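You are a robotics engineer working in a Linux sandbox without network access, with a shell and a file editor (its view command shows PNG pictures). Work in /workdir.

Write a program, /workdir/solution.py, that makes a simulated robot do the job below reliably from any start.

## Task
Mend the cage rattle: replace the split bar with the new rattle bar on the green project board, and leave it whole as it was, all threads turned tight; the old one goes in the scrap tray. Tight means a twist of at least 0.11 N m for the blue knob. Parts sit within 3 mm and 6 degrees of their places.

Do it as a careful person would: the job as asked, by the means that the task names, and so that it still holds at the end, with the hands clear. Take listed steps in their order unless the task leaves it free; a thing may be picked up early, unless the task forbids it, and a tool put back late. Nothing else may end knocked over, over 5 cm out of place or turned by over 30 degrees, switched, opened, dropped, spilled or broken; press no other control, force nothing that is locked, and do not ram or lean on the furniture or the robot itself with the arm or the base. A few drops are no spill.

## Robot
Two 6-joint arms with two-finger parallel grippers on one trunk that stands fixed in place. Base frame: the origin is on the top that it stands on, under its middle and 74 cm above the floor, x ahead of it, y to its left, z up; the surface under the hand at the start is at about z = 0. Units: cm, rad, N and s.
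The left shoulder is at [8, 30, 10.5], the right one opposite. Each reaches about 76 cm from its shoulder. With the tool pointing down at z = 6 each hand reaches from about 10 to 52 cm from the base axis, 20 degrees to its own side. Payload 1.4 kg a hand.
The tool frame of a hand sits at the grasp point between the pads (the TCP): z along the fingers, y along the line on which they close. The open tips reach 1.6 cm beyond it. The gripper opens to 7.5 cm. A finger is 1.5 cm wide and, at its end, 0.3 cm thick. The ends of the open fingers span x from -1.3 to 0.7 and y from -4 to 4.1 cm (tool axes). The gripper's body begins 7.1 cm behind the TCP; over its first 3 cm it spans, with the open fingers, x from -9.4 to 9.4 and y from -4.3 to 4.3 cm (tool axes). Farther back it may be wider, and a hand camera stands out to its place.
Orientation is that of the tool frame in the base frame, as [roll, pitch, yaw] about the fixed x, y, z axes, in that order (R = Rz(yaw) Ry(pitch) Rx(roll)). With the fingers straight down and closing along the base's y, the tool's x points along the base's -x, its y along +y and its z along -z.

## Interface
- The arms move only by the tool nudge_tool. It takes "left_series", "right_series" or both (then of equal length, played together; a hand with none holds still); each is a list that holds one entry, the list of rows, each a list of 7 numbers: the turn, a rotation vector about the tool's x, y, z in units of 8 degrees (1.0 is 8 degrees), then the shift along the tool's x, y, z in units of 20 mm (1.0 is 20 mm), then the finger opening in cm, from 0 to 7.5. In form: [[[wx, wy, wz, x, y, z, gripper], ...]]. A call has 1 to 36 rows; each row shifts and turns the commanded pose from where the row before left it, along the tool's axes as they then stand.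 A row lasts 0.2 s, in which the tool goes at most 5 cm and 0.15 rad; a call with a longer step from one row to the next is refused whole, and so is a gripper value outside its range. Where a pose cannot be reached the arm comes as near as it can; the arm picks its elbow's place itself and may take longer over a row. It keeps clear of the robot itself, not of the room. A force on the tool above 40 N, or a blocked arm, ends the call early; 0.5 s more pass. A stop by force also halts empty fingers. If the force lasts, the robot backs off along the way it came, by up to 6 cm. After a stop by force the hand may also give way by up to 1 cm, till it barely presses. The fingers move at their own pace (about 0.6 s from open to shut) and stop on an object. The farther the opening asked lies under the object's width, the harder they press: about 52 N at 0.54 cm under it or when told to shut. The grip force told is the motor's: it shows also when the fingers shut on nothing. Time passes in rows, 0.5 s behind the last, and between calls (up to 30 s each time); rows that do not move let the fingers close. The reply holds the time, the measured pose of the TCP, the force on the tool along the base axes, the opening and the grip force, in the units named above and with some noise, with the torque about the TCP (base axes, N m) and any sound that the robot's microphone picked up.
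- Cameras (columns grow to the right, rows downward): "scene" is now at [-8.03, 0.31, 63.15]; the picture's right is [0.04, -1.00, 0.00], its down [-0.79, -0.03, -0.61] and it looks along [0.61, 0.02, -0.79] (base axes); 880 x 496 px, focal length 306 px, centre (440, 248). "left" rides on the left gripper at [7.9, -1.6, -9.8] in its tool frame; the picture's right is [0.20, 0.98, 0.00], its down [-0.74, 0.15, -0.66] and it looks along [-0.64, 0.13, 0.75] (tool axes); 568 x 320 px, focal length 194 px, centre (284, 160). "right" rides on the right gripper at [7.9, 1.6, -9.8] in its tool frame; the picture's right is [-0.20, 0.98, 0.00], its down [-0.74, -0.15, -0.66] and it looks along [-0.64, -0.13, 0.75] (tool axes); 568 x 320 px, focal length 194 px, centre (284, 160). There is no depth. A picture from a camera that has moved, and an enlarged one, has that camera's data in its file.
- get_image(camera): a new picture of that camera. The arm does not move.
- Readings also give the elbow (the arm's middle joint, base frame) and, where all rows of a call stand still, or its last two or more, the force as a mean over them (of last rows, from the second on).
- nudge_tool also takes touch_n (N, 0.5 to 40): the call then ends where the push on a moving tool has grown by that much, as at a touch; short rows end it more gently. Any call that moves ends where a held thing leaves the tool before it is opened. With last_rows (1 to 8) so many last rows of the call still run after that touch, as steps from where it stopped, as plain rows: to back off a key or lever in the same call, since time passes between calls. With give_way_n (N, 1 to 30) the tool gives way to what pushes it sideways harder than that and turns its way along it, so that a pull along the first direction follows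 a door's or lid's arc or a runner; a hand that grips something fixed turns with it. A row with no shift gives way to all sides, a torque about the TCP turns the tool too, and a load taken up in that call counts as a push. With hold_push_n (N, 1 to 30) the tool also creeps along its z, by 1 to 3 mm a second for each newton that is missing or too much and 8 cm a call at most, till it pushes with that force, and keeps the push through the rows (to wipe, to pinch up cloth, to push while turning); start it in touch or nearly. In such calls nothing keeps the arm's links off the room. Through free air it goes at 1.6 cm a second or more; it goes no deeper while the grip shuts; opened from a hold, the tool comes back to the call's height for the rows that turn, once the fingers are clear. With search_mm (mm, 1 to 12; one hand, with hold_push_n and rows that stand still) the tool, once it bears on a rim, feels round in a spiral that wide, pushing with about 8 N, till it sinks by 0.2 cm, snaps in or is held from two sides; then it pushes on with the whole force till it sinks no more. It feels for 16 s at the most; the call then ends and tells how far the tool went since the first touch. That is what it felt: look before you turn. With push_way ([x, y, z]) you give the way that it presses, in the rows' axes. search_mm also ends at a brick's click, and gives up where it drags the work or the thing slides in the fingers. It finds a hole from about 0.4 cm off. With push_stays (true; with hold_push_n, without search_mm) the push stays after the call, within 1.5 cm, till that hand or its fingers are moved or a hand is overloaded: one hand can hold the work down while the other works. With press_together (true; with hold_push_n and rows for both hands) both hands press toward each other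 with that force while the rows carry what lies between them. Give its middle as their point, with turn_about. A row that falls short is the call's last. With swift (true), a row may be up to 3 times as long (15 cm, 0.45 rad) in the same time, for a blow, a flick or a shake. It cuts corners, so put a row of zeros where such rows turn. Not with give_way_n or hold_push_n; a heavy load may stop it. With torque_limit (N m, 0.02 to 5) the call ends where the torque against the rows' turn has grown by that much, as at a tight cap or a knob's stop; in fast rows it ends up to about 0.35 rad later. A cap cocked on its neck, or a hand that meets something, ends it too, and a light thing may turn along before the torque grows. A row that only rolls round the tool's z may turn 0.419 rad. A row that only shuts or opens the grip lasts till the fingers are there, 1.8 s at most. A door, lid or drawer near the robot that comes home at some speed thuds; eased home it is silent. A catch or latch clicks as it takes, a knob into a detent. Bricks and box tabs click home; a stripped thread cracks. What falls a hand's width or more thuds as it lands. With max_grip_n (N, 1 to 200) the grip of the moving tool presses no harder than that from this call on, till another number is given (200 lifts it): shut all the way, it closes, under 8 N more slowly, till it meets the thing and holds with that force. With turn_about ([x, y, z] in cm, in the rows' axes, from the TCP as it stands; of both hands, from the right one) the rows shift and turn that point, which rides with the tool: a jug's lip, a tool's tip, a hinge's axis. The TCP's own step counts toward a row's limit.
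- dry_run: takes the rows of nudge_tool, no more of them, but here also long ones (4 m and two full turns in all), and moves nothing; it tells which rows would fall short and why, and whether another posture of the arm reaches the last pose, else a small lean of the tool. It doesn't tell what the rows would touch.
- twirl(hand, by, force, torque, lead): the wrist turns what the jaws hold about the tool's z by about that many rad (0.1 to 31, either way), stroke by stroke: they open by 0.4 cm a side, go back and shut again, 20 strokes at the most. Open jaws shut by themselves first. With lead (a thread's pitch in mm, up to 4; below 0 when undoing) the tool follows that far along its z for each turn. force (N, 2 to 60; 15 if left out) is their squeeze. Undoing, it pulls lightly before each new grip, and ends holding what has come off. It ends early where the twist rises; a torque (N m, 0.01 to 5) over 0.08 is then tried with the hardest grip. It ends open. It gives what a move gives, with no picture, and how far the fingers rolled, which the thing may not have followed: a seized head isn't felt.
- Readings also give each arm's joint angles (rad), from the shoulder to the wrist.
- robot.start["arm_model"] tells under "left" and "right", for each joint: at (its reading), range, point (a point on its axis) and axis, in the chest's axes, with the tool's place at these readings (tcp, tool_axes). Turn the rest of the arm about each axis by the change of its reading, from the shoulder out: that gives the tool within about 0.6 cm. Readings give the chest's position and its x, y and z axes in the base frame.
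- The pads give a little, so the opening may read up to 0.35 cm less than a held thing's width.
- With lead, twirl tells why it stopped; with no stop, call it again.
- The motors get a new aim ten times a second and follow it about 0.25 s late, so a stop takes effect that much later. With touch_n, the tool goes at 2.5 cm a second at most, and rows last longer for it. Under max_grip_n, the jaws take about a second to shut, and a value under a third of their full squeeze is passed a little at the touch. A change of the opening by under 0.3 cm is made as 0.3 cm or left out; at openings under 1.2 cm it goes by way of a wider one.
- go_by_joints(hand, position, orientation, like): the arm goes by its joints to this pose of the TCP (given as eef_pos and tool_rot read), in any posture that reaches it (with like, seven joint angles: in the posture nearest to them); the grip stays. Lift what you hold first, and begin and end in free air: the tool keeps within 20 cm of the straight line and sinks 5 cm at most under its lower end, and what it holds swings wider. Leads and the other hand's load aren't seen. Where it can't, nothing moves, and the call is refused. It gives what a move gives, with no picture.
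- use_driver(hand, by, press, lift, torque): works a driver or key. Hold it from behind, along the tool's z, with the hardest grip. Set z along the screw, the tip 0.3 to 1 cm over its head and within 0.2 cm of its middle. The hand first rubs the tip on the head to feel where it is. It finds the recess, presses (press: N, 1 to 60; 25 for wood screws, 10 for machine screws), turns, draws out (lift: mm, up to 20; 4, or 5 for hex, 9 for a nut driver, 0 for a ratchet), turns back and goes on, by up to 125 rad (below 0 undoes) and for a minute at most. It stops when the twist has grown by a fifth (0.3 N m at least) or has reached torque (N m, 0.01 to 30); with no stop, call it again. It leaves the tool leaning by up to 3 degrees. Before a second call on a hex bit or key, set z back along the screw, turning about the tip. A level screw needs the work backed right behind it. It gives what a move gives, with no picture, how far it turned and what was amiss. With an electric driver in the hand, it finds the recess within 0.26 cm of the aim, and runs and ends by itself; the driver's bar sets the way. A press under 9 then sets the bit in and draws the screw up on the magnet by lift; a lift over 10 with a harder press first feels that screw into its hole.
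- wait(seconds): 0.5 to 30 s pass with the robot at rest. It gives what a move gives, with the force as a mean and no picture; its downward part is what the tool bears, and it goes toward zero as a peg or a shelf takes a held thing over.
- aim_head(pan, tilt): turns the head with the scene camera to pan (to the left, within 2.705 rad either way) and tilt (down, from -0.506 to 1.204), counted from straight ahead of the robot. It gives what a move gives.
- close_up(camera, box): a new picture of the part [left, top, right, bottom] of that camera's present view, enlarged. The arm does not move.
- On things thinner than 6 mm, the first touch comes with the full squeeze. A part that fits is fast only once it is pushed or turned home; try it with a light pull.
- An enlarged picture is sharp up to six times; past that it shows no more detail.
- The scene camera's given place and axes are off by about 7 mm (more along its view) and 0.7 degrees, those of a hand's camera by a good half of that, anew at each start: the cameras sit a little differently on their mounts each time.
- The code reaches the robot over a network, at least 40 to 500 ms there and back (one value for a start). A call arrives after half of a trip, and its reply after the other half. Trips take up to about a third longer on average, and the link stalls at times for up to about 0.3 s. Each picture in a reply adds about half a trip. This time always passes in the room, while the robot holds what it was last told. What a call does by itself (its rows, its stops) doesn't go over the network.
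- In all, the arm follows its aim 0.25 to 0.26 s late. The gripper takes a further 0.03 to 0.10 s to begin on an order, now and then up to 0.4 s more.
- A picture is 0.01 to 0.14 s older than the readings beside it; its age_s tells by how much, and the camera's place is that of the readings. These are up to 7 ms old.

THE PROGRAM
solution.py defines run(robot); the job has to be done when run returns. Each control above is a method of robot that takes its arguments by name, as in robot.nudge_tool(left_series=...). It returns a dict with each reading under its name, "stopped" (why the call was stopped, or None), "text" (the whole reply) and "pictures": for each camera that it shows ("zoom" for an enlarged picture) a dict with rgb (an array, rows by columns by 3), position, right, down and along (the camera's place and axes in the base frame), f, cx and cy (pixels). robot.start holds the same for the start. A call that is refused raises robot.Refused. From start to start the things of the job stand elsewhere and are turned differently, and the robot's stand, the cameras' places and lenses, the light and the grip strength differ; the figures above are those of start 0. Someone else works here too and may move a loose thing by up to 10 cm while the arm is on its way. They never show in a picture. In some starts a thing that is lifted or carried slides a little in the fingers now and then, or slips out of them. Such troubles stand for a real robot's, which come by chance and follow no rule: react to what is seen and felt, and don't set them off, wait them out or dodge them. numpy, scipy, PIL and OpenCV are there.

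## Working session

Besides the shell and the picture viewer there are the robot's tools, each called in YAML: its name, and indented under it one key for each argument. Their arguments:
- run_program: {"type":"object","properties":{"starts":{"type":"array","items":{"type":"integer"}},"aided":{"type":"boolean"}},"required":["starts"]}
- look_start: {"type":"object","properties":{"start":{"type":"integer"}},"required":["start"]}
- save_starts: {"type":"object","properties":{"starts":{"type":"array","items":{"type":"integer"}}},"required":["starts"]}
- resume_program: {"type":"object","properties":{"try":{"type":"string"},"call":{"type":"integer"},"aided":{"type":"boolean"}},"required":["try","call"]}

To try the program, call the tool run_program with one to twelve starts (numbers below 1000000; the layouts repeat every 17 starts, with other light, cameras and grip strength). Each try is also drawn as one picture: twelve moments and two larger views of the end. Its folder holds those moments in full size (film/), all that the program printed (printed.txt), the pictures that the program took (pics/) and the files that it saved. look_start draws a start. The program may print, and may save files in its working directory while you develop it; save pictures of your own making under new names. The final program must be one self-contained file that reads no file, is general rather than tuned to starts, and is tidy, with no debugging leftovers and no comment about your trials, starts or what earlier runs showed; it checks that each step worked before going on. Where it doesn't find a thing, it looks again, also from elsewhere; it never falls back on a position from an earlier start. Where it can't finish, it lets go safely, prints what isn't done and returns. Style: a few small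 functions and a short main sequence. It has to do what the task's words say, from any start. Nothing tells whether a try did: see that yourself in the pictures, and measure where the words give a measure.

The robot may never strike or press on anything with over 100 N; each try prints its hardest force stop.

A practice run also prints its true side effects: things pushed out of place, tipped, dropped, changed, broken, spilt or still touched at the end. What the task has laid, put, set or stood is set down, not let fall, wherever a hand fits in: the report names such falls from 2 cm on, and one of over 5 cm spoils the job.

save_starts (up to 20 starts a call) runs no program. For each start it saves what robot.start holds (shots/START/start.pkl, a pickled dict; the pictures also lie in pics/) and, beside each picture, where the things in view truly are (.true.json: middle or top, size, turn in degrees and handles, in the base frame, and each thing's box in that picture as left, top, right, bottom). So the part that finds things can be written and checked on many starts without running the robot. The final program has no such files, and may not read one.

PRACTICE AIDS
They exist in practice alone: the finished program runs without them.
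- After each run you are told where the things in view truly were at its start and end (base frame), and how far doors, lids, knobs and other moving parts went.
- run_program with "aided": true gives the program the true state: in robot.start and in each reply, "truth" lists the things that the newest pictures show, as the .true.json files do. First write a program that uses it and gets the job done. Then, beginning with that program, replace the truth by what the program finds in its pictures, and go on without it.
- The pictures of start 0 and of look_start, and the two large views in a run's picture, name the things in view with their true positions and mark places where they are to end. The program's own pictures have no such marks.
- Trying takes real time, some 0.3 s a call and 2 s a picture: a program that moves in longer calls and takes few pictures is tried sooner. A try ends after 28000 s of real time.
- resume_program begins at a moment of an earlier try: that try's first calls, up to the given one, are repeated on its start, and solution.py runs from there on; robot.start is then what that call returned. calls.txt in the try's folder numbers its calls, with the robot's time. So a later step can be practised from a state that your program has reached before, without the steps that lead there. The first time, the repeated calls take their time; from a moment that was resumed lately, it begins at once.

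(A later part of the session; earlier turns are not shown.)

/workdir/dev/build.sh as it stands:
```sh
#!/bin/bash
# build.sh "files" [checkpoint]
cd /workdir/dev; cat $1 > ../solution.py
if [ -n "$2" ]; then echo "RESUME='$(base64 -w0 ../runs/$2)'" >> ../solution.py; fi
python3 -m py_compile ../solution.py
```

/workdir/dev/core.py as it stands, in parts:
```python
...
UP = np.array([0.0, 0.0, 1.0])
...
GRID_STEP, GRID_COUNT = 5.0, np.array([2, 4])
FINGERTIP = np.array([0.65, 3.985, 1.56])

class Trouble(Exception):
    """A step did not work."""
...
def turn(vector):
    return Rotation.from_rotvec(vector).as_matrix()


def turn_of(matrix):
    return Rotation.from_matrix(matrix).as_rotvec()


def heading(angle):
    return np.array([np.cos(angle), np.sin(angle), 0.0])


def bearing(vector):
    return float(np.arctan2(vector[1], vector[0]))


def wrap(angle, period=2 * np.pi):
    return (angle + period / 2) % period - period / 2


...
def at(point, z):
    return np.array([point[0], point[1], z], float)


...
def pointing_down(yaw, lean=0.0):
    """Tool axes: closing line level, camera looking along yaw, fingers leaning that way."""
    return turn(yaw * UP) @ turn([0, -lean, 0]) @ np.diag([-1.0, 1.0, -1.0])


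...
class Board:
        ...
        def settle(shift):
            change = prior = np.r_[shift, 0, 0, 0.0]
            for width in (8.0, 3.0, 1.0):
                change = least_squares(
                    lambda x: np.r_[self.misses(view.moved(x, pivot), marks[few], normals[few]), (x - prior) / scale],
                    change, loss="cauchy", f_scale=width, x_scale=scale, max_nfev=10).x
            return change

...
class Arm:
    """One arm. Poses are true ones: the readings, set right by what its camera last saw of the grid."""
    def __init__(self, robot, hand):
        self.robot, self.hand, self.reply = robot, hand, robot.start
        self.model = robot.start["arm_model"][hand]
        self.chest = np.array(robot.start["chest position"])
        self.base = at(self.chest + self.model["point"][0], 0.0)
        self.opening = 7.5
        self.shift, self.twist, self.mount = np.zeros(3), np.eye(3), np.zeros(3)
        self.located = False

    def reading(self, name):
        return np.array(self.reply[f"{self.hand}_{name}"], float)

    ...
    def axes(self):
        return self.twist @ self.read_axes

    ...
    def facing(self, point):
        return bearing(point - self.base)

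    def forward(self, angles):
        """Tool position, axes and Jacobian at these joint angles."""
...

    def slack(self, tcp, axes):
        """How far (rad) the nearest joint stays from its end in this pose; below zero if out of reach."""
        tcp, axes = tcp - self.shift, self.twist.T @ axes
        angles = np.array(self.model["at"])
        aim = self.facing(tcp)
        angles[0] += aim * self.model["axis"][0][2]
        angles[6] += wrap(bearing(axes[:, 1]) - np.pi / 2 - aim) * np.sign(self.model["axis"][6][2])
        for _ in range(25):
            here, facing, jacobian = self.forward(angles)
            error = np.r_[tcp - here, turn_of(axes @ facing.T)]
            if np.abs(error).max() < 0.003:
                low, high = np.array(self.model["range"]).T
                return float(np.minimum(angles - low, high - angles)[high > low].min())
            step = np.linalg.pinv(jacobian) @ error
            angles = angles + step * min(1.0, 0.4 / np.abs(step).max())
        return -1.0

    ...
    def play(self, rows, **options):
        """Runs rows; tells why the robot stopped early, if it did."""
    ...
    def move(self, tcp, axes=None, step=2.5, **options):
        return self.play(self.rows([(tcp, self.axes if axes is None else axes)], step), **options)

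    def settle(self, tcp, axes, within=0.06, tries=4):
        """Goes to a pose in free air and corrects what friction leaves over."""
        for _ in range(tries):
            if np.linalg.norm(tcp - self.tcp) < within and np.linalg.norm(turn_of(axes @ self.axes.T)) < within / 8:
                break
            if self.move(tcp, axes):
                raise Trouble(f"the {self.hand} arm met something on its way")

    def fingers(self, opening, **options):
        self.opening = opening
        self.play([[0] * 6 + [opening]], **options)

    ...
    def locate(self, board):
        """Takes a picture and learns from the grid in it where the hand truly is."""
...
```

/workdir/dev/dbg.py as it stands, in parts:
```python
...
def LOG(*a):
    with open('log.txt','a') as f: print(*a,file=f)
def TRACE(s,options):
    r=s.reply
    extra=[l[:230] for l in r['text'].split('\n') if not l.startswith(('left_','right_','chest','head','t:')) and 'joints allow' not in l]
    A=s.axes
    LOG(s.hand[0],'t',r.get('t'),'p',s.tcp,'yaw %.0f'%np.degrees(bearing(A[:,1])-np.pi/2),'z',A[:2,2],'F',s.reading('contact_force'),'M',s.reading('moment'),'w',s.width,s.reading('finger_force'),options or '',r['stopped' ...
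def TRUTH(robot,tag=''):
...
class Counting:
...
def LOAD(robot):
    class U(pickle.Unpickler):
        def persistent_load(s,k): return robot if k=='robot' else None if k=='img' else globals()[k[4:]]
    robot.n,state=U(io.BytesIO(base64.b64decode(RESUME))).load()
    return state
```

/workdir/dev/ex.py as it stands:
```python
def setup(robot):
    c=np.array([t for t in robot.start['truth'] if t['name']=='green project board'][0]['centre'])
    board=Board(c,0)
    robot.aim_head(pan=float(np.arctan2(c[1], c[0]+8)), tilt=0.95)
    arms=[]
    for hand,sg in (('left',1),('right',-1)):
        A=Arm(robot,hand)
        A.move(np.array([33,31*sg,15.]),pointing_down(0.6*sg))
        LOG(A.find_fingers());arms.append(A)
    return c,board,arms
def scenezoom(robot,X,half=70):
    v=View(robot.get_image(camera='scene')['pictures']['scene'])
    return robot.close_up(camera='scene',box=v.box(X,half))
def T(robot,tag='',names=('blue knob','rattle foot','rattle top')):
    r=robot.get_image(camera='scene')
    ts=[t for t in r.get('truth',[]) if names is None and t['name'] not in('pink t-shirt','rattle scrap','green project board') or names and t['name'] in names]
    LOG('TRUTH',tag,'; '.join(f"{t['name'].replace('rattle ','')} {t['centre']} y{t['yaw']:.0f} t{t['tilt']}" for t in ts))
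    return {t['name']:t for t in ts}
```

View /tmp/m.png

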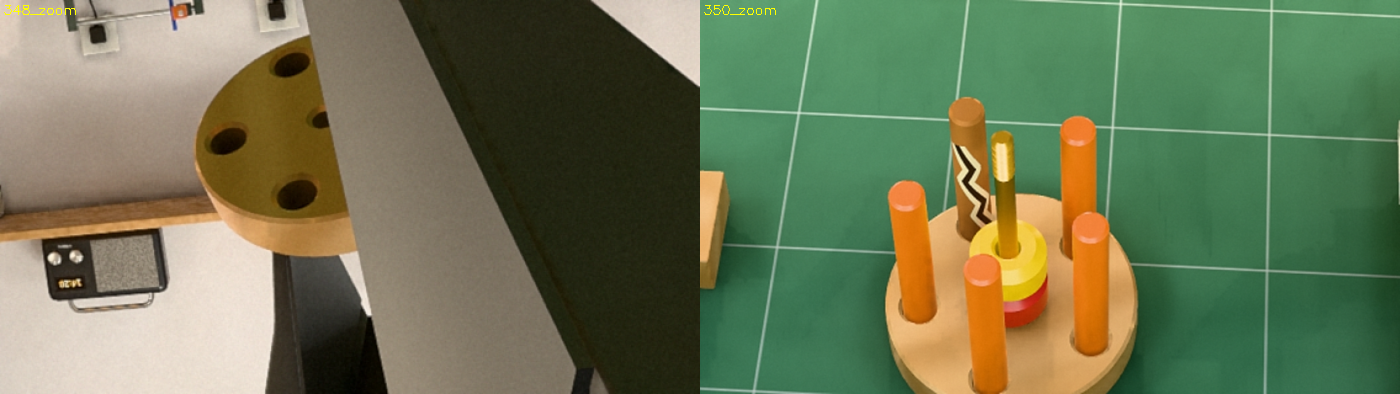

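View /tmp/m2.png

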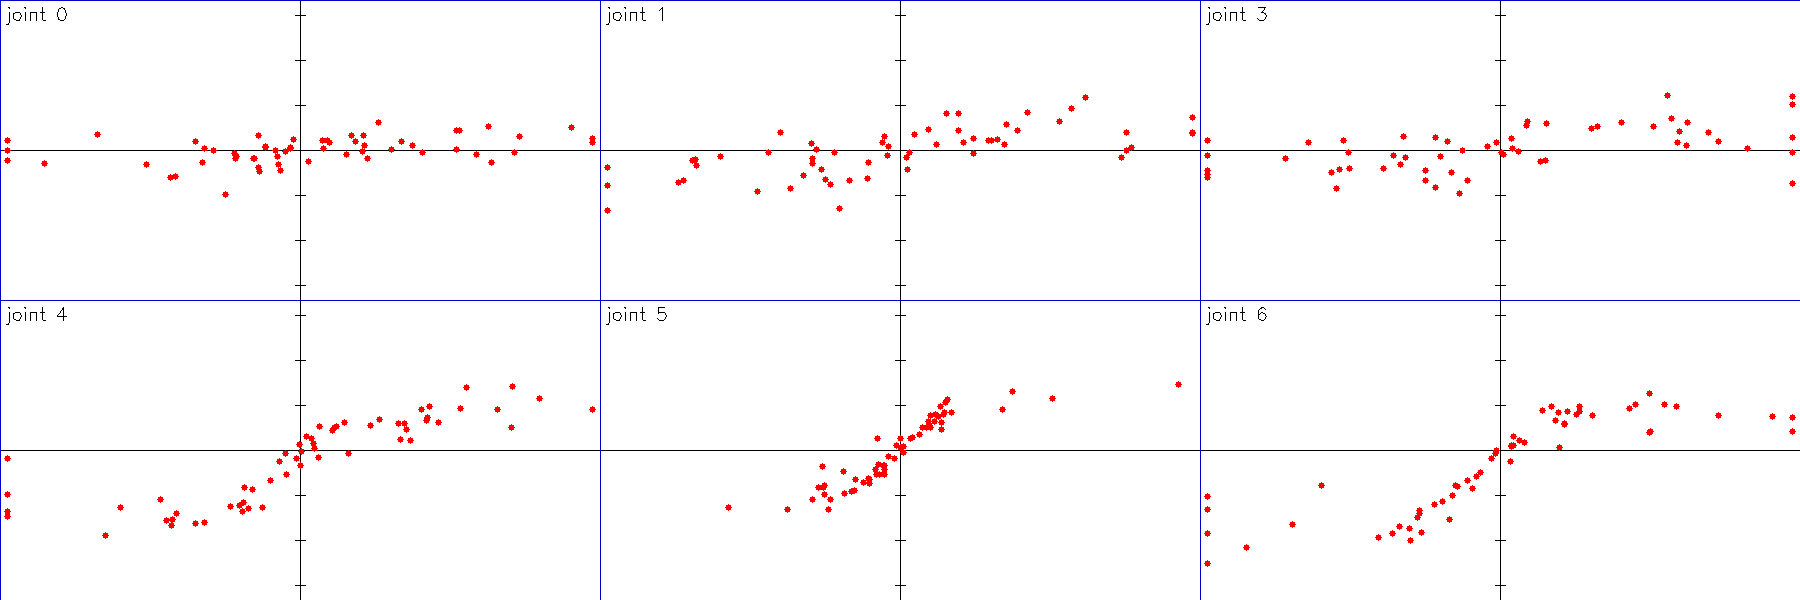

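```bash
cd /workdir/dev; cat > e12.py <<'EOF'
def run(robot):
    robot=Counting(robot)
    c,board,L,R=LOAD(robot)
    a=L.facing(c);lean=0.2
    k=c
    ax=pointing_down(a,lean);p=at(k,11.9)-0.2*heading(a)
    L.move(p+[0,0,0.3],ax);L.locate(board);L.settle(p,ax,0.1,6)
    L.fingers(0,max_grip_n=50)
    def step(ang,push,n=4):
        way=[float(x) for x in L.axes.T@-UP]
        w=L.axes.T@UP*ang/n/np.radians(8);about=[float(x) for x in L.axes.T@(at(k,11)-L.tcp)]
        L.play([[*w,0,0,0,0]]*n+[[0]*7]*5,hold_push_n=push,push_way=way,turn_about=about,push_stays=True)
        T(robot,'Mz %.2f Fz %.0f yaw %.1f'%(L.reading('moment')[2],L.reading('contact_force')[2],np.degrees(bearing(L.axes[:,1]))))
    step(0,15)
    for i in range(9): step(0.1,15)
    for i in range(20): step(-0.1,15)
    L.fingers(4.5);T(robot,'open',None)
EOF
./build.sh "core.py dbg.py ex.py e12.py" 011_start0/ck_above.pkl
```

```text
(no output)
```

resume_program:
  try: "runs/011_start0"
  call: 11
  aided: true

```text
start 0: the program ran to its end; ended at 95 s after 70 calls; force stops 0; side effects: none; picture: runs/015_start0/film.png
truly, at the start (base frame, cm): rattle bar middle [26.3, 3.6, 4.8], turned 90.0 degrees; rattle bar middle [26.3, 0.4, 4.8], turned 90.0 degrees; rattle bar middle [28.5, 15.0, 4.4], turned 90.0 degrees; rattle top middle [28.5, 2.0, 8.7], turned 90.0 degrees; blue knob middle [28.5, 2.0, 11.1], turned 90.0 degrees; rattle scrap top [28.5, -12.5, 1.2], turned 90.0 degrees; scrap tray middle [28.5, -12.5, 1.9], turned 90.0 degrees; rattle foot middle [28.5, 2.0, 5.7], turned 90.0 degrees; green project board middle [28.5, 2.0, 1.2], turned 90.0 degrees; pink t-shirt middle [13.9, 50.7, 3.2], its own corners (two of the hem, then the upper outer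 ends) [[24.1, 53.4, 0.2], [15.2, 54.9, 0.1], [6.6, 57.9, 0.3], [17.7, 41.4, 0.1]], the middle of its top edge [4.3, 47.3, 0.9], 23% lying open
truly, at the end (base frame, cm): rattle bar middle [30.4, 3.9, 4.8], turned 66.0 degrees; rattle bar middle [27.3, 4.3, 4.8], turned 48.0 degrees; rattle bar middle [26.0, 1.4, 4.8], turned 61.0 degrees; rattle bar middle [28.5, 15.0, 4.4], turned 90.0 degrees; rattle top middle [28.6, 1.9, 8.7], turned 53.0 degrees; blue knob middle [28.6, 2.0, 11.1], turned 28.0 degrees; rattle scrap top [28.5, -12.5, 1.2], turned 90.0 degrees; rattle foot middle [28.6, 2.0, 5.7], turned 77.0 degrees; green project board middle [28.5, 2.0, 1.2], turned 90.0 degrees; scrap tray middle [28.5, -12.5, 1.9], turned 90.0 degrees
```

```bash
cd /workdir && grep -E "TRUTH" runs/015_start0/log.txt | sed 's/\[[^]]*\]//g' | cut -c1-230
```

```text
TRUTH Mz 0.01 Fz 17 yaw 38.6 top  y90 t0; blue knob  y90 t0; foot  y90 t0
TRUTH Mz -0.06 Fz 18 yaw 43.1 top  y91 t0; blue knob  y94 t0; foot  y90 t0
TRUTH Mz -0.08 Fz 17 yaw 48.8 top  y93 t0; blue knob  y100 t0; foot  y90 t0
TRUTH Mz -0.12 Fz 18 yaw 54.3 top  y95 t0; blue knob  y105 t0; foot  y90 t0
TRUTH Mz -0.07 Fz 15 yaw 59.9 top  y99 t0; blue knob  y111 t0; foot  y90 t0
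TRUTH Mz -0.11 Fz 14 yaw 65.7 top  y103 t0; blue knob  y117 t0; foot  y90 t0
TRUTH Mz -0.13 Fz 18 yaw 71.6 top  y108 t0; blue knob  y123 t0; foot  y91 t0
TRUTH Mz -0.12 Fz 11 yaw 77.2 top  y112 t0; blue knob  y128 t0; foot  y92 t0
TRUTH Mz -0.13 Fz 14 yaw 82.5 top  y112 t0; blue knob  y134 t0; foot  y92 t0
TRUTH Mz -0.12 Fz 12 yaw 88.7 top  y113 t0; blue knob  y140 t0; foot  y92 t0
TRUTH Mz 0.04 Fz 13 yaw 84.6 top  y109 t0; blue knob  y136 t0; foot  y93 t0
TRUTH Mz 0.03 Fz 14 yaw 78.7 top  y104 t0; blue knob  y130 t0; foot  y93 t0
TRUTH Mz 0.05 Fz 14 yaw 73.3 top  y98 t0; blue knob  y125 t0; foot  y93 t0
TRUTH Mz 0.04 Fz 16 yaw 67.3 top  y93 t0; blue knob  y119 t0; foot  y92 t0
TRUTH Mz 0.10 Fz 19 yaw 61.7 top  y88 t0; blue knob  y114 t0; foot  y92 t0
TRUTH Mz 0.07 Fz 17 yaw 56.0 top  y84 t0; blue knob  y109 t0; foot  y91 t0
TRUTH Mz 0.11 Fz 15 yaw 50.6 top  y80 t0; blue knob  y103 t0; foot  y91 t0
TRUTH Mz 0.06 Fz 16 yaw 44.8 top  y75 t0; blue knob  y98 t0; foot  y90 t0
TRUTH Mz 0.12 Fz 14 yaw 39.3 top  y70 t0; blue knob  y92 t0; foot  y89 t0
TRUTH Mz 0.17 Fz 17 yaw 33.8 top  y67 t0; blue knob  y87 t0; foot  y89 t0
TRUTH Mz 0.19 Fz 16 yaw 28.4 top  y64 t0; blue knob  y82 t0; foot  y89 t0
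TRUTH Mz 0.19 Fz 16 yaw 22.5 top  y63 t0; blue knob  y76 t0; foot  y87 t0
TRUTH Mz 0.14 Fz 18 yaw 16.5 top  y62 t0; blue knob  y70 t0; foot  y86 t0
TRUTH Mz 0.11 Fz 16 yaw 11.0 top  y62 t0; blue knob  y65 t0; foot  y85 t0
TRUTH Mz 0.18 Fz 18 yaw 5.2 top  y60 t0; blue knob  y59 t0; foot  y84 t0
TRUTH Mz 0.19 Fz 17 yaw -0.5 top  y57 t0; blue knob  y53 t0; foot  y82 t0
TRUTH Mz 0.09 Fz 16 yaw -6.6 top  y56 t0; blue knob  y47 t0; foot  y80 t0
TRUTH Mz 0.17 Fz 16 yaw -11.8 top  y54 t0; blue knob  y42 t0; foot  y79 t0
TRUTH Mz 0.14 Fz 13 yaw -18.1 top  y52 t0; blue knob  y36 t0; foot  y77 t0
TRUTH Mz 0.07 Fz 17 yaw -23.6 top  y53 t0; blue knob  y30 t0; foot  y77 t0
TRUTH open bar  y66 t10; bar  y48 t10; bar  y61 t10; bar  y90 t0; top  y53 t1; blue knob  y28 t0; foot  y77 t0; scrap tray  y90 t0
```

```bash
cd /workdir/dev; grep -m1 -o "stopped in row.*" ../runs/009_start2/log.txt; python3 - <<'EOF'
s=open('core.py').read()
a=s.index('    def slack(self');b=s.index('    def fingers(self')
new='''    def solve(self, tcp, axes, angles=None):
        """Joint angles for a pose, whatever their ranges; None if the arm is too short."""
        tcp, axes = tcp - self.shift, self.twist.T @ axes
        if angles is None:
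            angles, aim = np.array(self.model["at"]), self.facing(tcp)
            angles[0] += aim * self.model["axis"][0][2]
            angles[6] += wrap(bearing(axes[:, 1]) - np.pi / 2 - aim) * np.sign(self.model["axis"][6][2])
        for _ in range(30):
            here, facing, jacobian = self.forward(angles)
            error = np.r_[tcp - here, 20 * turn_of(axes @ facing.T)]
            if np.abs(error).max() < 0.003:
                return angles
            step = np.linalg.pinv(jacobian) @ (error / [1, 1, 1, 20, 20, 20])
            angles = angles + step * min(1.0, 0.4 / np.abs(step).max())
        return None

    def slack(self, tcp, axes):
        """How far (rad) the nearest joint stays from its end in this pose; below zero if out of reach."""
        angles = self.solve(tcp, axes)
        if angles is None:
            return -1.0
        low, high = np.array(self.model["range"]).T
        return float(np.minimum(angles - low, high - angles)[high > low].min())

    def follow(self, poses, step=2.5, swing=0.12, rest=0, **options):
        """Moves through poses, aiming each joint ahead by its play; tells why it stopped early, if it did."""
        here, facing = self.tcp, self.axes
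        path = [self.solve(here, facing, self.reading("joint angles"))]
        for tcp, axes in poses:
            way, spin = tcp - here, turn_of(facing.T @ axes)
            count = int(np.ceil(max(1, np.linalg.norm(way) / step, np.linalg.norm(spin) / swing)))
            for share in np.arange(1, count + 1) / count:
                path.append(self.solve(here + share * way, facing @ turn(share * spin), path[-1]))
                if path[-1] is None:
                    raise Trouble(f"the {self.hand} arm cannot reach that far")
            here, facing = tcp, axes
        aims, lag, anchor = [path[0] + self.lag], self.lag, path[0]
        for angles in path[1:]:
            moving = np.abs(angles - anchor) > 0.002
            lag, anchor = np.where(moving, PLAY * np.sign(angles - anchor), lag), np.where(moving, angles, anchor)
            aims += [path[0] + lag, angles + lag] if len(aims) == 1 else [angles + lag]
        stops = [self.forward(aim)[:2] for aim in aims]
        rows = [[*(turn_of(a.T @ b) / np.radians(8)), *(a.T @ (q - p) / 2), self.opening]
                for (p, a), (q, b) in zip(stops, stops[1:])]
        stopped = self.play(rows + [[0] * 6 + [self.opening]] * rest, **options)
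        if stopped or "hold_push_n" in options:
            self.lag = lag / 2
        else:
            reached = self.solve(self.tcp, self.axes, self.reading("joint angles"))
            self.lag = np.clip(aims[-1] - reached, -PLAY - 0.002, PLAY + 0.002)
            LOG('      lag', 1000 * (aims[-1] - reached), 'miss', self.tcp - here)
        return stopped

    def play(self, rows, **options):
        for first in range(0, len(rows), 36):
            series = [[[float(x) for x in row] for row in rows[first:first + 36]]]
            self.reply = self.robot.nudge_tool(**{f"{self.hand}_series": series}, **options)
            TRACE(self, options)
            if self.reply["stopped"]:
                return self.reply["stopped"]
        return None

    def move(self, tcp, axes=None, step=2.5, **options):
        return self.follow([(tcp, self.axes if axes is None else axes)], step, **options)

    def settle(self, tcp, axes, within=0.06, tries=4):
        """Goes to a pose in free air and corrects what friction leaves over."""
        for _ in range(tries):
            if np.linalg.norm(tcp - self.tcp) < within and np.linalg.norm(turn_of(axes @ self.axes.T)) < within / 6:
                break
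            if self.move(tcp, axes):
                raise Trouble(f"the {self.hand} arm met something on its way")

'''
s=s[:a]+new+s[b:]
s=s.replace("self.located = False","self.lag, self.located = np.zeros(7), False")
s=s.replace("FINGERTIP =","PLAY = np.array([0.002, 0.003, 0.0, 0.003, 0.011, 0.011, 0.011])\nFINGERTIP =")
open('core.py','w').write(s)
s=open('dbg.py').read()
s=s.replace("l[:230]","l[:400]").replace("options or ''","{k:v for k,v in options.items() if k!='push_way'} or ''")
open('dbg.py','w').write(s)
EOF
cat >> ex.py <<'EOF'
def sideways(yaw,sg,pitch=0.):
    z=heading(yaw)*np.cos(pitch)-UP*np.sin(pitch);y=sg*(UP*np.cos(pitch)+heading(yaw)*np.sin(pitch))
    return np.c_[np.cross(y,z),y,z]
EOF
cat > t5.py <<'EOF'
import pickle,types
exec(open('core.py').read());exec(open('ex.py').read())
np.set_printoptions(precision=2,suppress=True,linewidth=200)
S=pickle.load(open('../shots/0/start.pkl','rb'));rb=types.SimpleNamespace(start=S)
for hand,g in (('left',108),('right',-108),('left',180),('right',180)):
  A=Arm(rb,hand)
  for c in ([28.5,2],[33.5,-3],[38.5,2]):
    for sg in (1,-1):
      p=at(c,8)+4.2*heading(np.radians(g));ax=sideways(np.radians(g+180),sg)
      q0=np.array(A.model['at']);q0[0]+=A.facing(p)*A.model['axis'][0][2];q0[4]=-.5;q0[3]=2.2;q0[6]=1.5*sg*(1 if hand=='right' else -1)
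      q=A.solve(p,ax,q0)
      print(hand,g,c,sg,q)
EOF
python3 t5.py
```

```text
stopped in row 6 (left hand): the force on the tool changed by as much as was asked; the commanded pose now lies on the row's line, as far along as the tool got ["stopped in row 6 (left hand): the force on the tool changed by as much as was asked; the commanded pose now lies on the row's line, as far along as the tool got"]
left 108 [28.5, 2] 1 [ 0.68  0.71 -0.    3.14 -2.28  0.99 -1.57]
left 108 [28.5, 2] -1 [ 0.33  0.54 -0.    2.91 -1.87  0.64  1.57]
left 108 [33.5, -3] 1 [ 0.71  0.54  0.    2.87 -1.83  1.02 -1.57]
left 108 [33.5, -3] -1 [ 0.44  0.56  0.    2.64 -1.64  0.75  1.57]
left 108 [38.5, 2] 1 [ 0.41  0.54  0.    2.81 -1.77  0.73 -1.57]
left 108 [38.5, 2] -1 [ 0.22  0.6  -0.    2.51 -1.54  0.54  1.57]
right -108 [28.5, 2] 1 [ 0.49  0.53  0.    2.84 -1.81  0.81  1.57]
right -108 [28.5, 2] -1 [ 0.85  0.59  0.    3.04 -2.05  1.16 -1.57]
right -108 [33.5, -3] 1 [ 0.23  0.55  0.    2.72 -1.7   0.54  1.57]
right -108 [33.5, -3] -1 [ 0.47  0.57  0.    3.   -2.    0.78 -1.57]
right -108 [38.5, 2] 1 [ 0.34  0.61 -0.    2.46 -1.51  0.66  1.57]
right -108 [38.5, 2] -1 [ 0.55  0.55 -0.    2.73 -1.71  0.87 -1.57]
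left 180 [28.5, 2] 1 [ 1.52  0.62 -0.    2.45 -1.5   3.09 -1.57]
left 180 [28.5, 2] -1 [ 1.5   0.54  0.    2.82 -1.78  3.07  1.57]
left 180 [33.5, -3] 1 [ 1.39  0.71  0.    2.2  -1.34  2.96 -1.57]
left 180 [33.5, -3] -1 [ 1.34  0.58 -0.    2.58 -1.59  2.91  1.57]
left 180 [38.5, 2] 1 [ 1.22  0.65  0.    2.36 -1.44  2.8  -1.57]
left 180 [38.5, 2] -1 [ 1.11  0.55 -0.    2.71 -1.69  2.68  1.57]
right 180 [28.5, 2] 1 [ 1.51  0.56 -0.    2.65 -1.64  3.08  1.57]
right 180 [28.5, 2] -1 [ 1.52  0.68 -0.    2.28 -1.39  3.1  -1.57]
right 180 [33.5, -3] 1 [ 1.28  0.54  0.    2.82 -1.78  2.85  1.57]
right 180 [33.5, -3] -1 [ 1.36  0.61  0.    2.47 -1.51  2.93 -1.57]
right 180 [38.5, 2] 1 [ 1.17  0.59 -0.    2.56 -1.57  2.74  1.57]
right 180 [38.5, 2] -1 [ 1.26  0.72  0.    2.19 -1.34  2.83 -1.57]
```

```bash
cd /workdir; ls; ls dev runs; cat dev/core.py
```

```text
__pycache__
dev
pics
runs
shots
solution.py
start0
dev:
build.sh
core.py
dbg.py
e1.py
e10.py
e11.py
e12.py
e2.py
e3.py
e4.py
e5.py
e6.py
e7.py
e8.py
e9.py
ex.py
grid0.py
kin.py
lib0.py
mont.py
t1.py
t2.py
t3.py
t4.py
t5.py

runs:
002_start1
003_start11
004_start0
005_start0
005_start1
006_start0
006_start1
007_start0
007_start1
008_start0
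009_start0
009_start1
009_start2
010_start0
011_start0
012_start0
013_start0
014_start0
015_start0
import copy

import cv2
import numpy as np
from scipy.optimize import least_squares
from scipy.spatial.transform import Rotation

UP = np.array([0.0, 0.0, 1.0])

# Sizes of the things in cm; heights count from the table.
BOARD_Z = 0.8
BOARD_HALF = np.array([13.0, 22.0])
GRID_STEP, GRID_COUNT = 5.0, np.array([2, 4])
PLAY = np.array([0.002, 0.003, 0.0, 0.003, 0.011, 0.011, 0.011])
FINGERTIP = np.array([0.65, 3.985, 1.56])


class Trouble(Exception):
    """A step did not work."""


# ---------------------------------------------------------------- geometry

def turn(vector):
    return Rotation.from_rotvec(vector).as_matrix()


def turn_of(matrix):
    return Rotation.from_matrix(matrix).as_rotvec()


def heading(angle):
    return np.array([np.cos(angle), np.sin(angle), 0.0])


def bearing(vector):
    return float(np.arctan2(vector[1], vector[0]))


def wrap(angle, period=2 * np.pi):
    return (angle + period / 2) % period - period / 2


def unit(vector):
    return vector / np.linalg.norm(vector, axis=-1, keepdims=True)


def at(point, z):
    return np.array([point[0], point[1], z], float)


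def flat(vector):
    return float(np.hypot(vector[0], vector[1]))


def pointing_down(yaw, lean=0.0):
    """Tool axes: closing line level, camera looking along yaw, fingers leaning that way."""
    return turn(yaw * UP) @ turn([0, -lean, 0]) @ np.diag([-1.0, 1.0, -1.0])


class View:
    """A picture and the pose of the camera that took it."""

    def __init__(self, picture):
        self.rgb, self.f = picture["rgb"], picture["f"]
        self.middle = np.array([picture["cx"], picture["cy"]], float)
        self.eye = np.array(picture["position"], float)
        u, _, v = np.linalg.svd(np.array([picture["right"], picture["down"], picture["along"]]).T)
        self.axes = u @ v

    def posed(self, eye, axes):
        other = copy.copy(self)
        other.eye, other.axes = eye, axes
        return other

    def moved(self, change, pivot):
        rotation = turn(change[3:])
        return self.posed(pivot + rotation @ (self.eye - pivot) + change[:3], rotation @ self.axes)

    def pixels(self, points):
        local = (np.asarray(points, float) - self.eye) @ self.axes
        return self.middle + self.f * local[..., :2] / np.maximum(local[..., 2:], 1e-3)

    def rays(self, pixels):
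        xy = (np.asarray(pixels, float) - self.middle) / self.f
        return xy @ self.axes[:, :2].T + self.axes[:, 2]

    def ground(self, pixels, z):
        rays = self.rays(pixels)
        return self.eye + rays * ((z - self.eye[2]) / np.minimum(rays[..., 2:], -1e-3))

    def box(self, point, half_width):
        height, width = self.rgb.shape[:2]
        half = np.array([1.0, height / width]) * min(half_width, width / 2)
        centre = np.clip(self.pixels(point), half, [width, height] - half)
        return [int(round(x)) for x in (*(centre - half), *(centre + half))]


# ---------------------------------------------------------------- the board's grid

def board_green(rgb):
    red, green, blue = np.moveaxis(rgb.astype(np.float32), -1, 0)
    return (green > 1.45 * red) & (green > 1.1 * blue) & (green > 22)


def grid_marks(view):
    """Points on the thin pale lines of the board, with the lines' normals."""
    background = cv2.medianBlur(view.rgb, 9)
    inside = cv2.erode(board_green(background).astype(np.uint8), np.ones((7, 7), np.uint8)) > 0
    grey = cv2.GaussianBlur(view.rgb.mean(2).astype(np.float32), (0, 0), 1.0)
    gx, gy = cv2.Sobel(grey, -1, 1, 0) / 8, cv2.Sobel(grey, -1, 0, 1) / 8
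    xx, xy, yy = (cv2.Sobel(grey, -1, i, 2 - i) / 4 for i in (2, 1, 0))
    bend = (xx + yy) / 2 - np.hypot((xx - yy) / 2, xy)
    angle = 0.5 * np.arctan2(2 * xy, xx - yy) + np.pi / 2
    normal = np.dstack([np.cos(angle), np.sin(angle)])
    offset = -(gx * normal[..., 0] + gy * normal[..., 1]) / np.minimum(bend, -1e-3)
    found = inside & (bend < -1.3) & (np.abs(offset) < 0.55) & (grey > background.mean(2) + 3)
    marks = np.argwhere(found)[:, ::-1] + 0.5 + offset[found, None] * normal[found]
    steep = view.rays(marks)[:, 2] < -0.2
    return marks[steep], normal[found][steep]


class Board:
    """The project board. Its printed grid ties all cameras to one frame."""

    def __init__(self, centre, yaw):
        self.centre, self.axes = at(centre, BOARD_Z), turn(yaw * UP)

    def local(self, points):
        return ((points - self.centre) @ self.axes)[..., :2]

    def world(self, xy):
        return self.centre + np.asarray(xy, float) @ self.axes[:, :2].T

    def holds(self, points, margin=0.0):
        return (np.abs(self.local(points)) < BOARD_HALF - margin).all(-1)

    def misses(self, view, marks, normals):
        """How many pixels each mark lies off the nearest grid line of its direction."""
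        here, along, across = (self.local(view.ground(marks + step, BOARD_Z))
                               for step in (0, normals[:, ::-1] * [1, -1], normals))
        row, axis = np.arange(len(marks)), np.argmin(np.abs(along - here), axis=1)
        value = here[row, axis]
        line = np.clip(np.round(value / GRID_STEP), -GRID_COUNT[axis], GRID_COUNT[axis]) * GRID_STEP
        miss = (value - line) / np.maximum(np.abs(across - here)[row, axis], 1e-3)
        return np.where(np.abs(here[row, 1 - axis]) > BOARD_HALF[1 - axis] - 0.4, 30.0, miss)

    def spill(self, view):
        """The share of the board's colour that is seen just outside its outline."""
        green = cv2.erode(board_green(cv2.medianBlur(view.rgb, 5)).astype(np.uint8), np.ones((3, 3), np.uint8))
        points = view.ground(np.argwhere(green[::3, ::3])[:, ::-1] * 3.0 + 0.5, BOARD_Z)
        return np.sum(self.holds(points, -6.0) & ~self.holds(points, -0.5)) / max(len(points), 1)

    def register(self, view, pivot, wide=False):
        """The view with its camera moved so that the grid fits, or None."""
        marks, normals = grid_marks(view)
        if len(marks) < 200:
            return None
        scale = np.array([1, 1, 1, 0.05, 0.05, 0.05])
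        few = slice(None, None, max(1, len(marks) // 400))

        def settle(shift):
            change = prior = np.r_[shift, 0, 0, 0.0]
            for width in (8.0, 3.0, 1.0):
                change = least_squares(
                    lambda x: np.r_[self.misses(view.moved(x, pivot), marks[few], normals[few]), (x - prior) / scale],
                    change, loss="cauchy", f_scale=width, x_scale=scale, max_nfev=10).x
            return change

        def merit(change):
            moved = view.moved(change, pivot)
            return np.mean(np.abs(self.misses(moved, marks, normals)) < 1) - 3 * self.spill(moved)

        steps = (-1.7, 0.0, 1.7) if wide else (0.0,)
        change = max((settle([x, y, 0]) for x in steps for y in steps), key=merit)
        cells = [change + np.r_[self.axes @ [x, y, 0] * GRID_STEP, 0, 0, 0] for x in (-1, 0, 1) for y in (-1, 0, 1)]
        change = max(cells, key=lambda x: merit(x) - 0.01 * np.linalg.norm(x[:3]))
        change = least_squares(lambda x: self.misses(view.moved(x, pivot), marks, normals),
                               change, loss="cauchy", f_scale=0.4, x_scale=scale).x
        LOG('  register', change[:3], np.degrees(change[3:]), len(marks), round(merit(change), 2))
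        if merit(change) > 0.55 and np.linalg.norm(change[3:]) < 0.25:
            return view.moved(change, pivot)
        return None if wide else self.register(view, pivot, wide=True)


# ---------------------------------------------------------------- the arms

def fingertip_pixel(view, guess):
    """The end of the dark finger that comes up from the bottom of the picture near guess."""
    height, width = view.rgb.shape[:2]
    left, top = np.maximum(guess - [80, 90], 0).astype(int)
    right, bottom = np.minimum(guess + [80, 90], [width, height]).astype(int)
    light = cv2.GaussianBlur(view.rgb.max(2).astype(np.float32), (0, 0), 0.7)[top:bottom, left:right]
    dark = light < 0.5 * (np.percentile(light, 3) + np.percentile(light, 70))
    _, labels = cv2.connectedComponents(dark.astype(np.uint8))
    rows, columns = np.nonzero(labels == np.argmax(np.bincount(labels[-1], minlength=2)[1:]) + 1)
    if len(rows) < 200 or not 4 < rows.min() < len(light) - 8:
        return None
    column = columns[rows < rows.min() + 5].mean()
    profile = light[rows.min() - 4:rows.min() + 6, int(round(column))]
    row = rows.min() - 4 + np.sum((profile - profile[-1]) / max(profile[0] - profile[-1], 1.0))
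    return np.array([left + column + 0.5, top + row])


class Arm:
    """One arm. Poses are true ones: the readings, set right by what its camera last saw of the grid."""

    def __init__(self, robot, hand):
        self.robot, self.hand, self.reply = robot, hand, robot.start
        self.model = robot.start["arm_model"][hand]
        self.chest = np.array(robot.start["chest position"])
        self.base = at(self.chest + self.model["point"][0], 0.0)
        self.opening = 7.5
        self.shift, self.twist, self.mount = np.zeros(3), np.eye(3), np.zeros(3)
        self.lag, self.located = np.zeros(7), False

    def reading(self, name):
        return np.array(self.reply[f"{self.hand}_{name}"], float)

    @property
    def read_axes(self):
        return Rotation.from_euler("xyz", self.reading("tool_rot")).as_matrix()

    @property
    def tcp(self):
        return self.reading("eef_pos") + self.shift

    @property
    def axes(self):
        return self.twist @ self.read_axes

    @property
    def width(self):
        return float(self.reading("grip_width"))

    def facing(self, point):
        return bearing(point - self.base)

    def forward(self, angles):
        """Tool position, axes and Jacobian at these joint angles."""
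        rotation, offset, joints = np.eye(3), self.chest.copy(), []
        for angle, zero, point, axis in zip(angles, *(self.model[key] for key in ("at", "point", "axis"))):
            joints.append((rotation @ point + offset, rotation @ axis))
            step = cv2.Rodrigues(np.array(axis) * (angle - zero))[0]
            rotation, offset = rotation @ step, offset + rotation @ (point - step @ point)
        tcp = rotation @ self.model["tcp"] + offset
        points, axes = np.array(joints).transpose(1, 0, 2)
        return tcp, rotation @ np.array(self.model["tool_axes"]).T, np.hstack([np.cross(axes, tcp - points), axes]).T

    def solve(self, tcp, axes, angles=None):
        """Joint angles for a pose, whatever their ranges; None if the arm is too short."""
        tcp, axes = tcp - self.shift, self.twist.T @ axes
        if angles is None:
            angles, aim = np.array(self.model["at"]), self.facing(tcp)
            angles[0] += aim * self.model["axis"][0][2]
            angles[6] += wrap(bearing(axes[:, 1]) - np.pi / 2 - aim) * np.sign(self.model["axis"][6][2])
        for _ in range(30):
            here, facing, jacobian = self.forward(angles)
            error = np.r_[tcp - here, 20 * turn_of(axes @ facing.T)]
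            if np.abs(error).max() < 0.003:
                return angles
            step = np.linalg.pinv(jacobian) @ (error / [1, 1, 1, 20, 20, 20])
            angles = angles + step * min(1.0, 0.4 / np.abs(step).max())
        return None

    def slack(self, tcp, axes):
        """How far (rad) the nearest joint stays from its end in this pose; below zero if out of reach."""
        angles = self.solve(tcp, axes)
        if angles is None:
            return -1.0
        low, high = np.array(self.model["range"]).T
        return float(np.minimum(angles - low, high - angles)[high > low].min())

    def follow(self, poses, step=2.5, swing=0.12, rest=0, **options):
        """Moves through poses, aiming each joint ahead by its play; tells why it stopped early, if it did."""
        here, facing = self.tcp, self.axes
        path = [self.solve(here, facing, self.reading("joint angles"))]
        for tcp, axes in poses:
            way, spin = tcp - here, turn_of(facing.T @ axes)
            count = int(np.ceil(max(1, np.linalg.norm(way) / step, np.linalg.norm(spin) / swing)))
            for share in np.arange(1, count + 1) / count:
                path.append(self.solve(here + share * way, facing @ turn(share * spin), path[-1]))
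                if path[-1] is None:
                    raise Trouble(f"the {self.hand} arm cannot reach that far")
            here, facing = tcp, axes
        aims, lag, anchor = [path[0] + self.lag], self.lag, path[0]
        for angles in path[1:]:
            moving = np.abs(angles - anchor) > 0.002
            lag, anchor = np.where(moving, PLAY * np.sign(angles - anchor), lag), np.where(moving, angles, anchor)
            aims += [path[0] + lag, angles + lag] if len(aims) == 1 else [angles + lag]
        stops = [self.forward(aim)[:2] for aim in aims]
        rows = [[*(turn_of(a.T @ b) / np.radians(8)), *(a.T @ (q - p) / 2), self.opening]
                for (p, a), (q, b) in zip(stops, stops[1:])]
        stopped = self.play(rows + [[0] * 6 + [self.opening]] * rest, **options)
        if stopped or "hold_push_n" in options:
            self.lag = lag / 2
        else:
            reached = self.solve(self.tcp, self.axes, self.reading("joint angles"))
            self.lag = np.clip(aims[-1] - reached, -PLAY - 0.002, PLAY + 0.002)
            LOG('      lag', 1000 * (aims[-1] - reached), 'miss', self.tcp - here)
        return stopped

    def play(self, rows, **options):
        for first in range(0, len(rows), 36):
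            series = [[[float(x) for x in row] for row in rows[first:first + 36]]]
            self.reply = self.robot.nudge_tool(**{f"{self.hand}_series": series}, **options)
            TRACE(self, options)
            if self.reply["stopped"]:
                return self.reply["stopped"]
        return None

    def move(self, tcp, axes=None, step=2.5, **options):
        return self.follow([(tcp, self.axes if axes is None else axes)], step, **options)

    def settle(self, tcp, axes, within=0.06, tries=4):
        """Goes to a pose in free air and corrects what friction leaves over."""
        for _ in range(tries):
            if np.linalg.norm(tcp - self.tcp) < within and np.linalg.norm(turn_of(axes @ self.axes.T)) < within / 6:
                break
            if self.move(tcp, axes):
                raise Trouble(f"the {self.hand} arm met something on its way")

    def fingers(self, opening, **options):
        self.opening = opening
        self.play([[0] * 6 + [opening]], **options)

    def as_read(self, picture):
        """The view of a hand picture with the camera's place on the gripper and the arm's error put right."""
        view = View(picture)
        eye = self.tcp + self.twist @ (view.eye - self.reading("eef_pos")) + self.axes @ self.mount
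        return view.posed(eye, self.twist @ view.axes)

    def picture(self):
        return self.as_read(self.robot.get_image(camera=self.hand)["pictures"][self.hand])

    def close_up(self, view, point, half_width):
        box = view.box(point, half_width)
        return self.as_read(self.robot.close_up(camera=self.hand, box=box)["pictures"]["zoom"])

    def find_fingers(self):
        """Measures from the open fingertips where the camera truly sits on the gripper."""
        tips = self.tcp + (FINGERTIP * [[1, -1, 1], [1, 1, 1]]) @ self.axes.T
        view = self.close_up(self.picture(), tips.mean(0), 100)
        seen = [fingertip_pixel(view, guess) for guess in view.pixels(tips)]
        if any(pixel is None for pixel in seen):
            return False
        fit = least_squares(lambda x: (view.pixels(tips - self.axes @ x) - seen).ravel(), np.zeros(3))
        LOG('mount', self.hand, fit.x, fit.fun)
        if np.abs(fit.fun).max() > 4 or np.linalg.norm(fit.x) > 3:
            return False
        self.mount = self.mount + fit.x
        return True

    def locate(self, board):
        """Takes a picture and learns from the grid in it where the hand truly is."""
        view = self.picture()
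        true = board.register(view, self.tcp, wide=not self.located)
        if true is None:
            return None
        correction = true.axes @ view.axes.T
        self.shift = self.shift + true.eye + correction @ (self.tcp - view.eye) - self.tcp
        self.twist, self.located = correction @ self.twist, True
        return true
```

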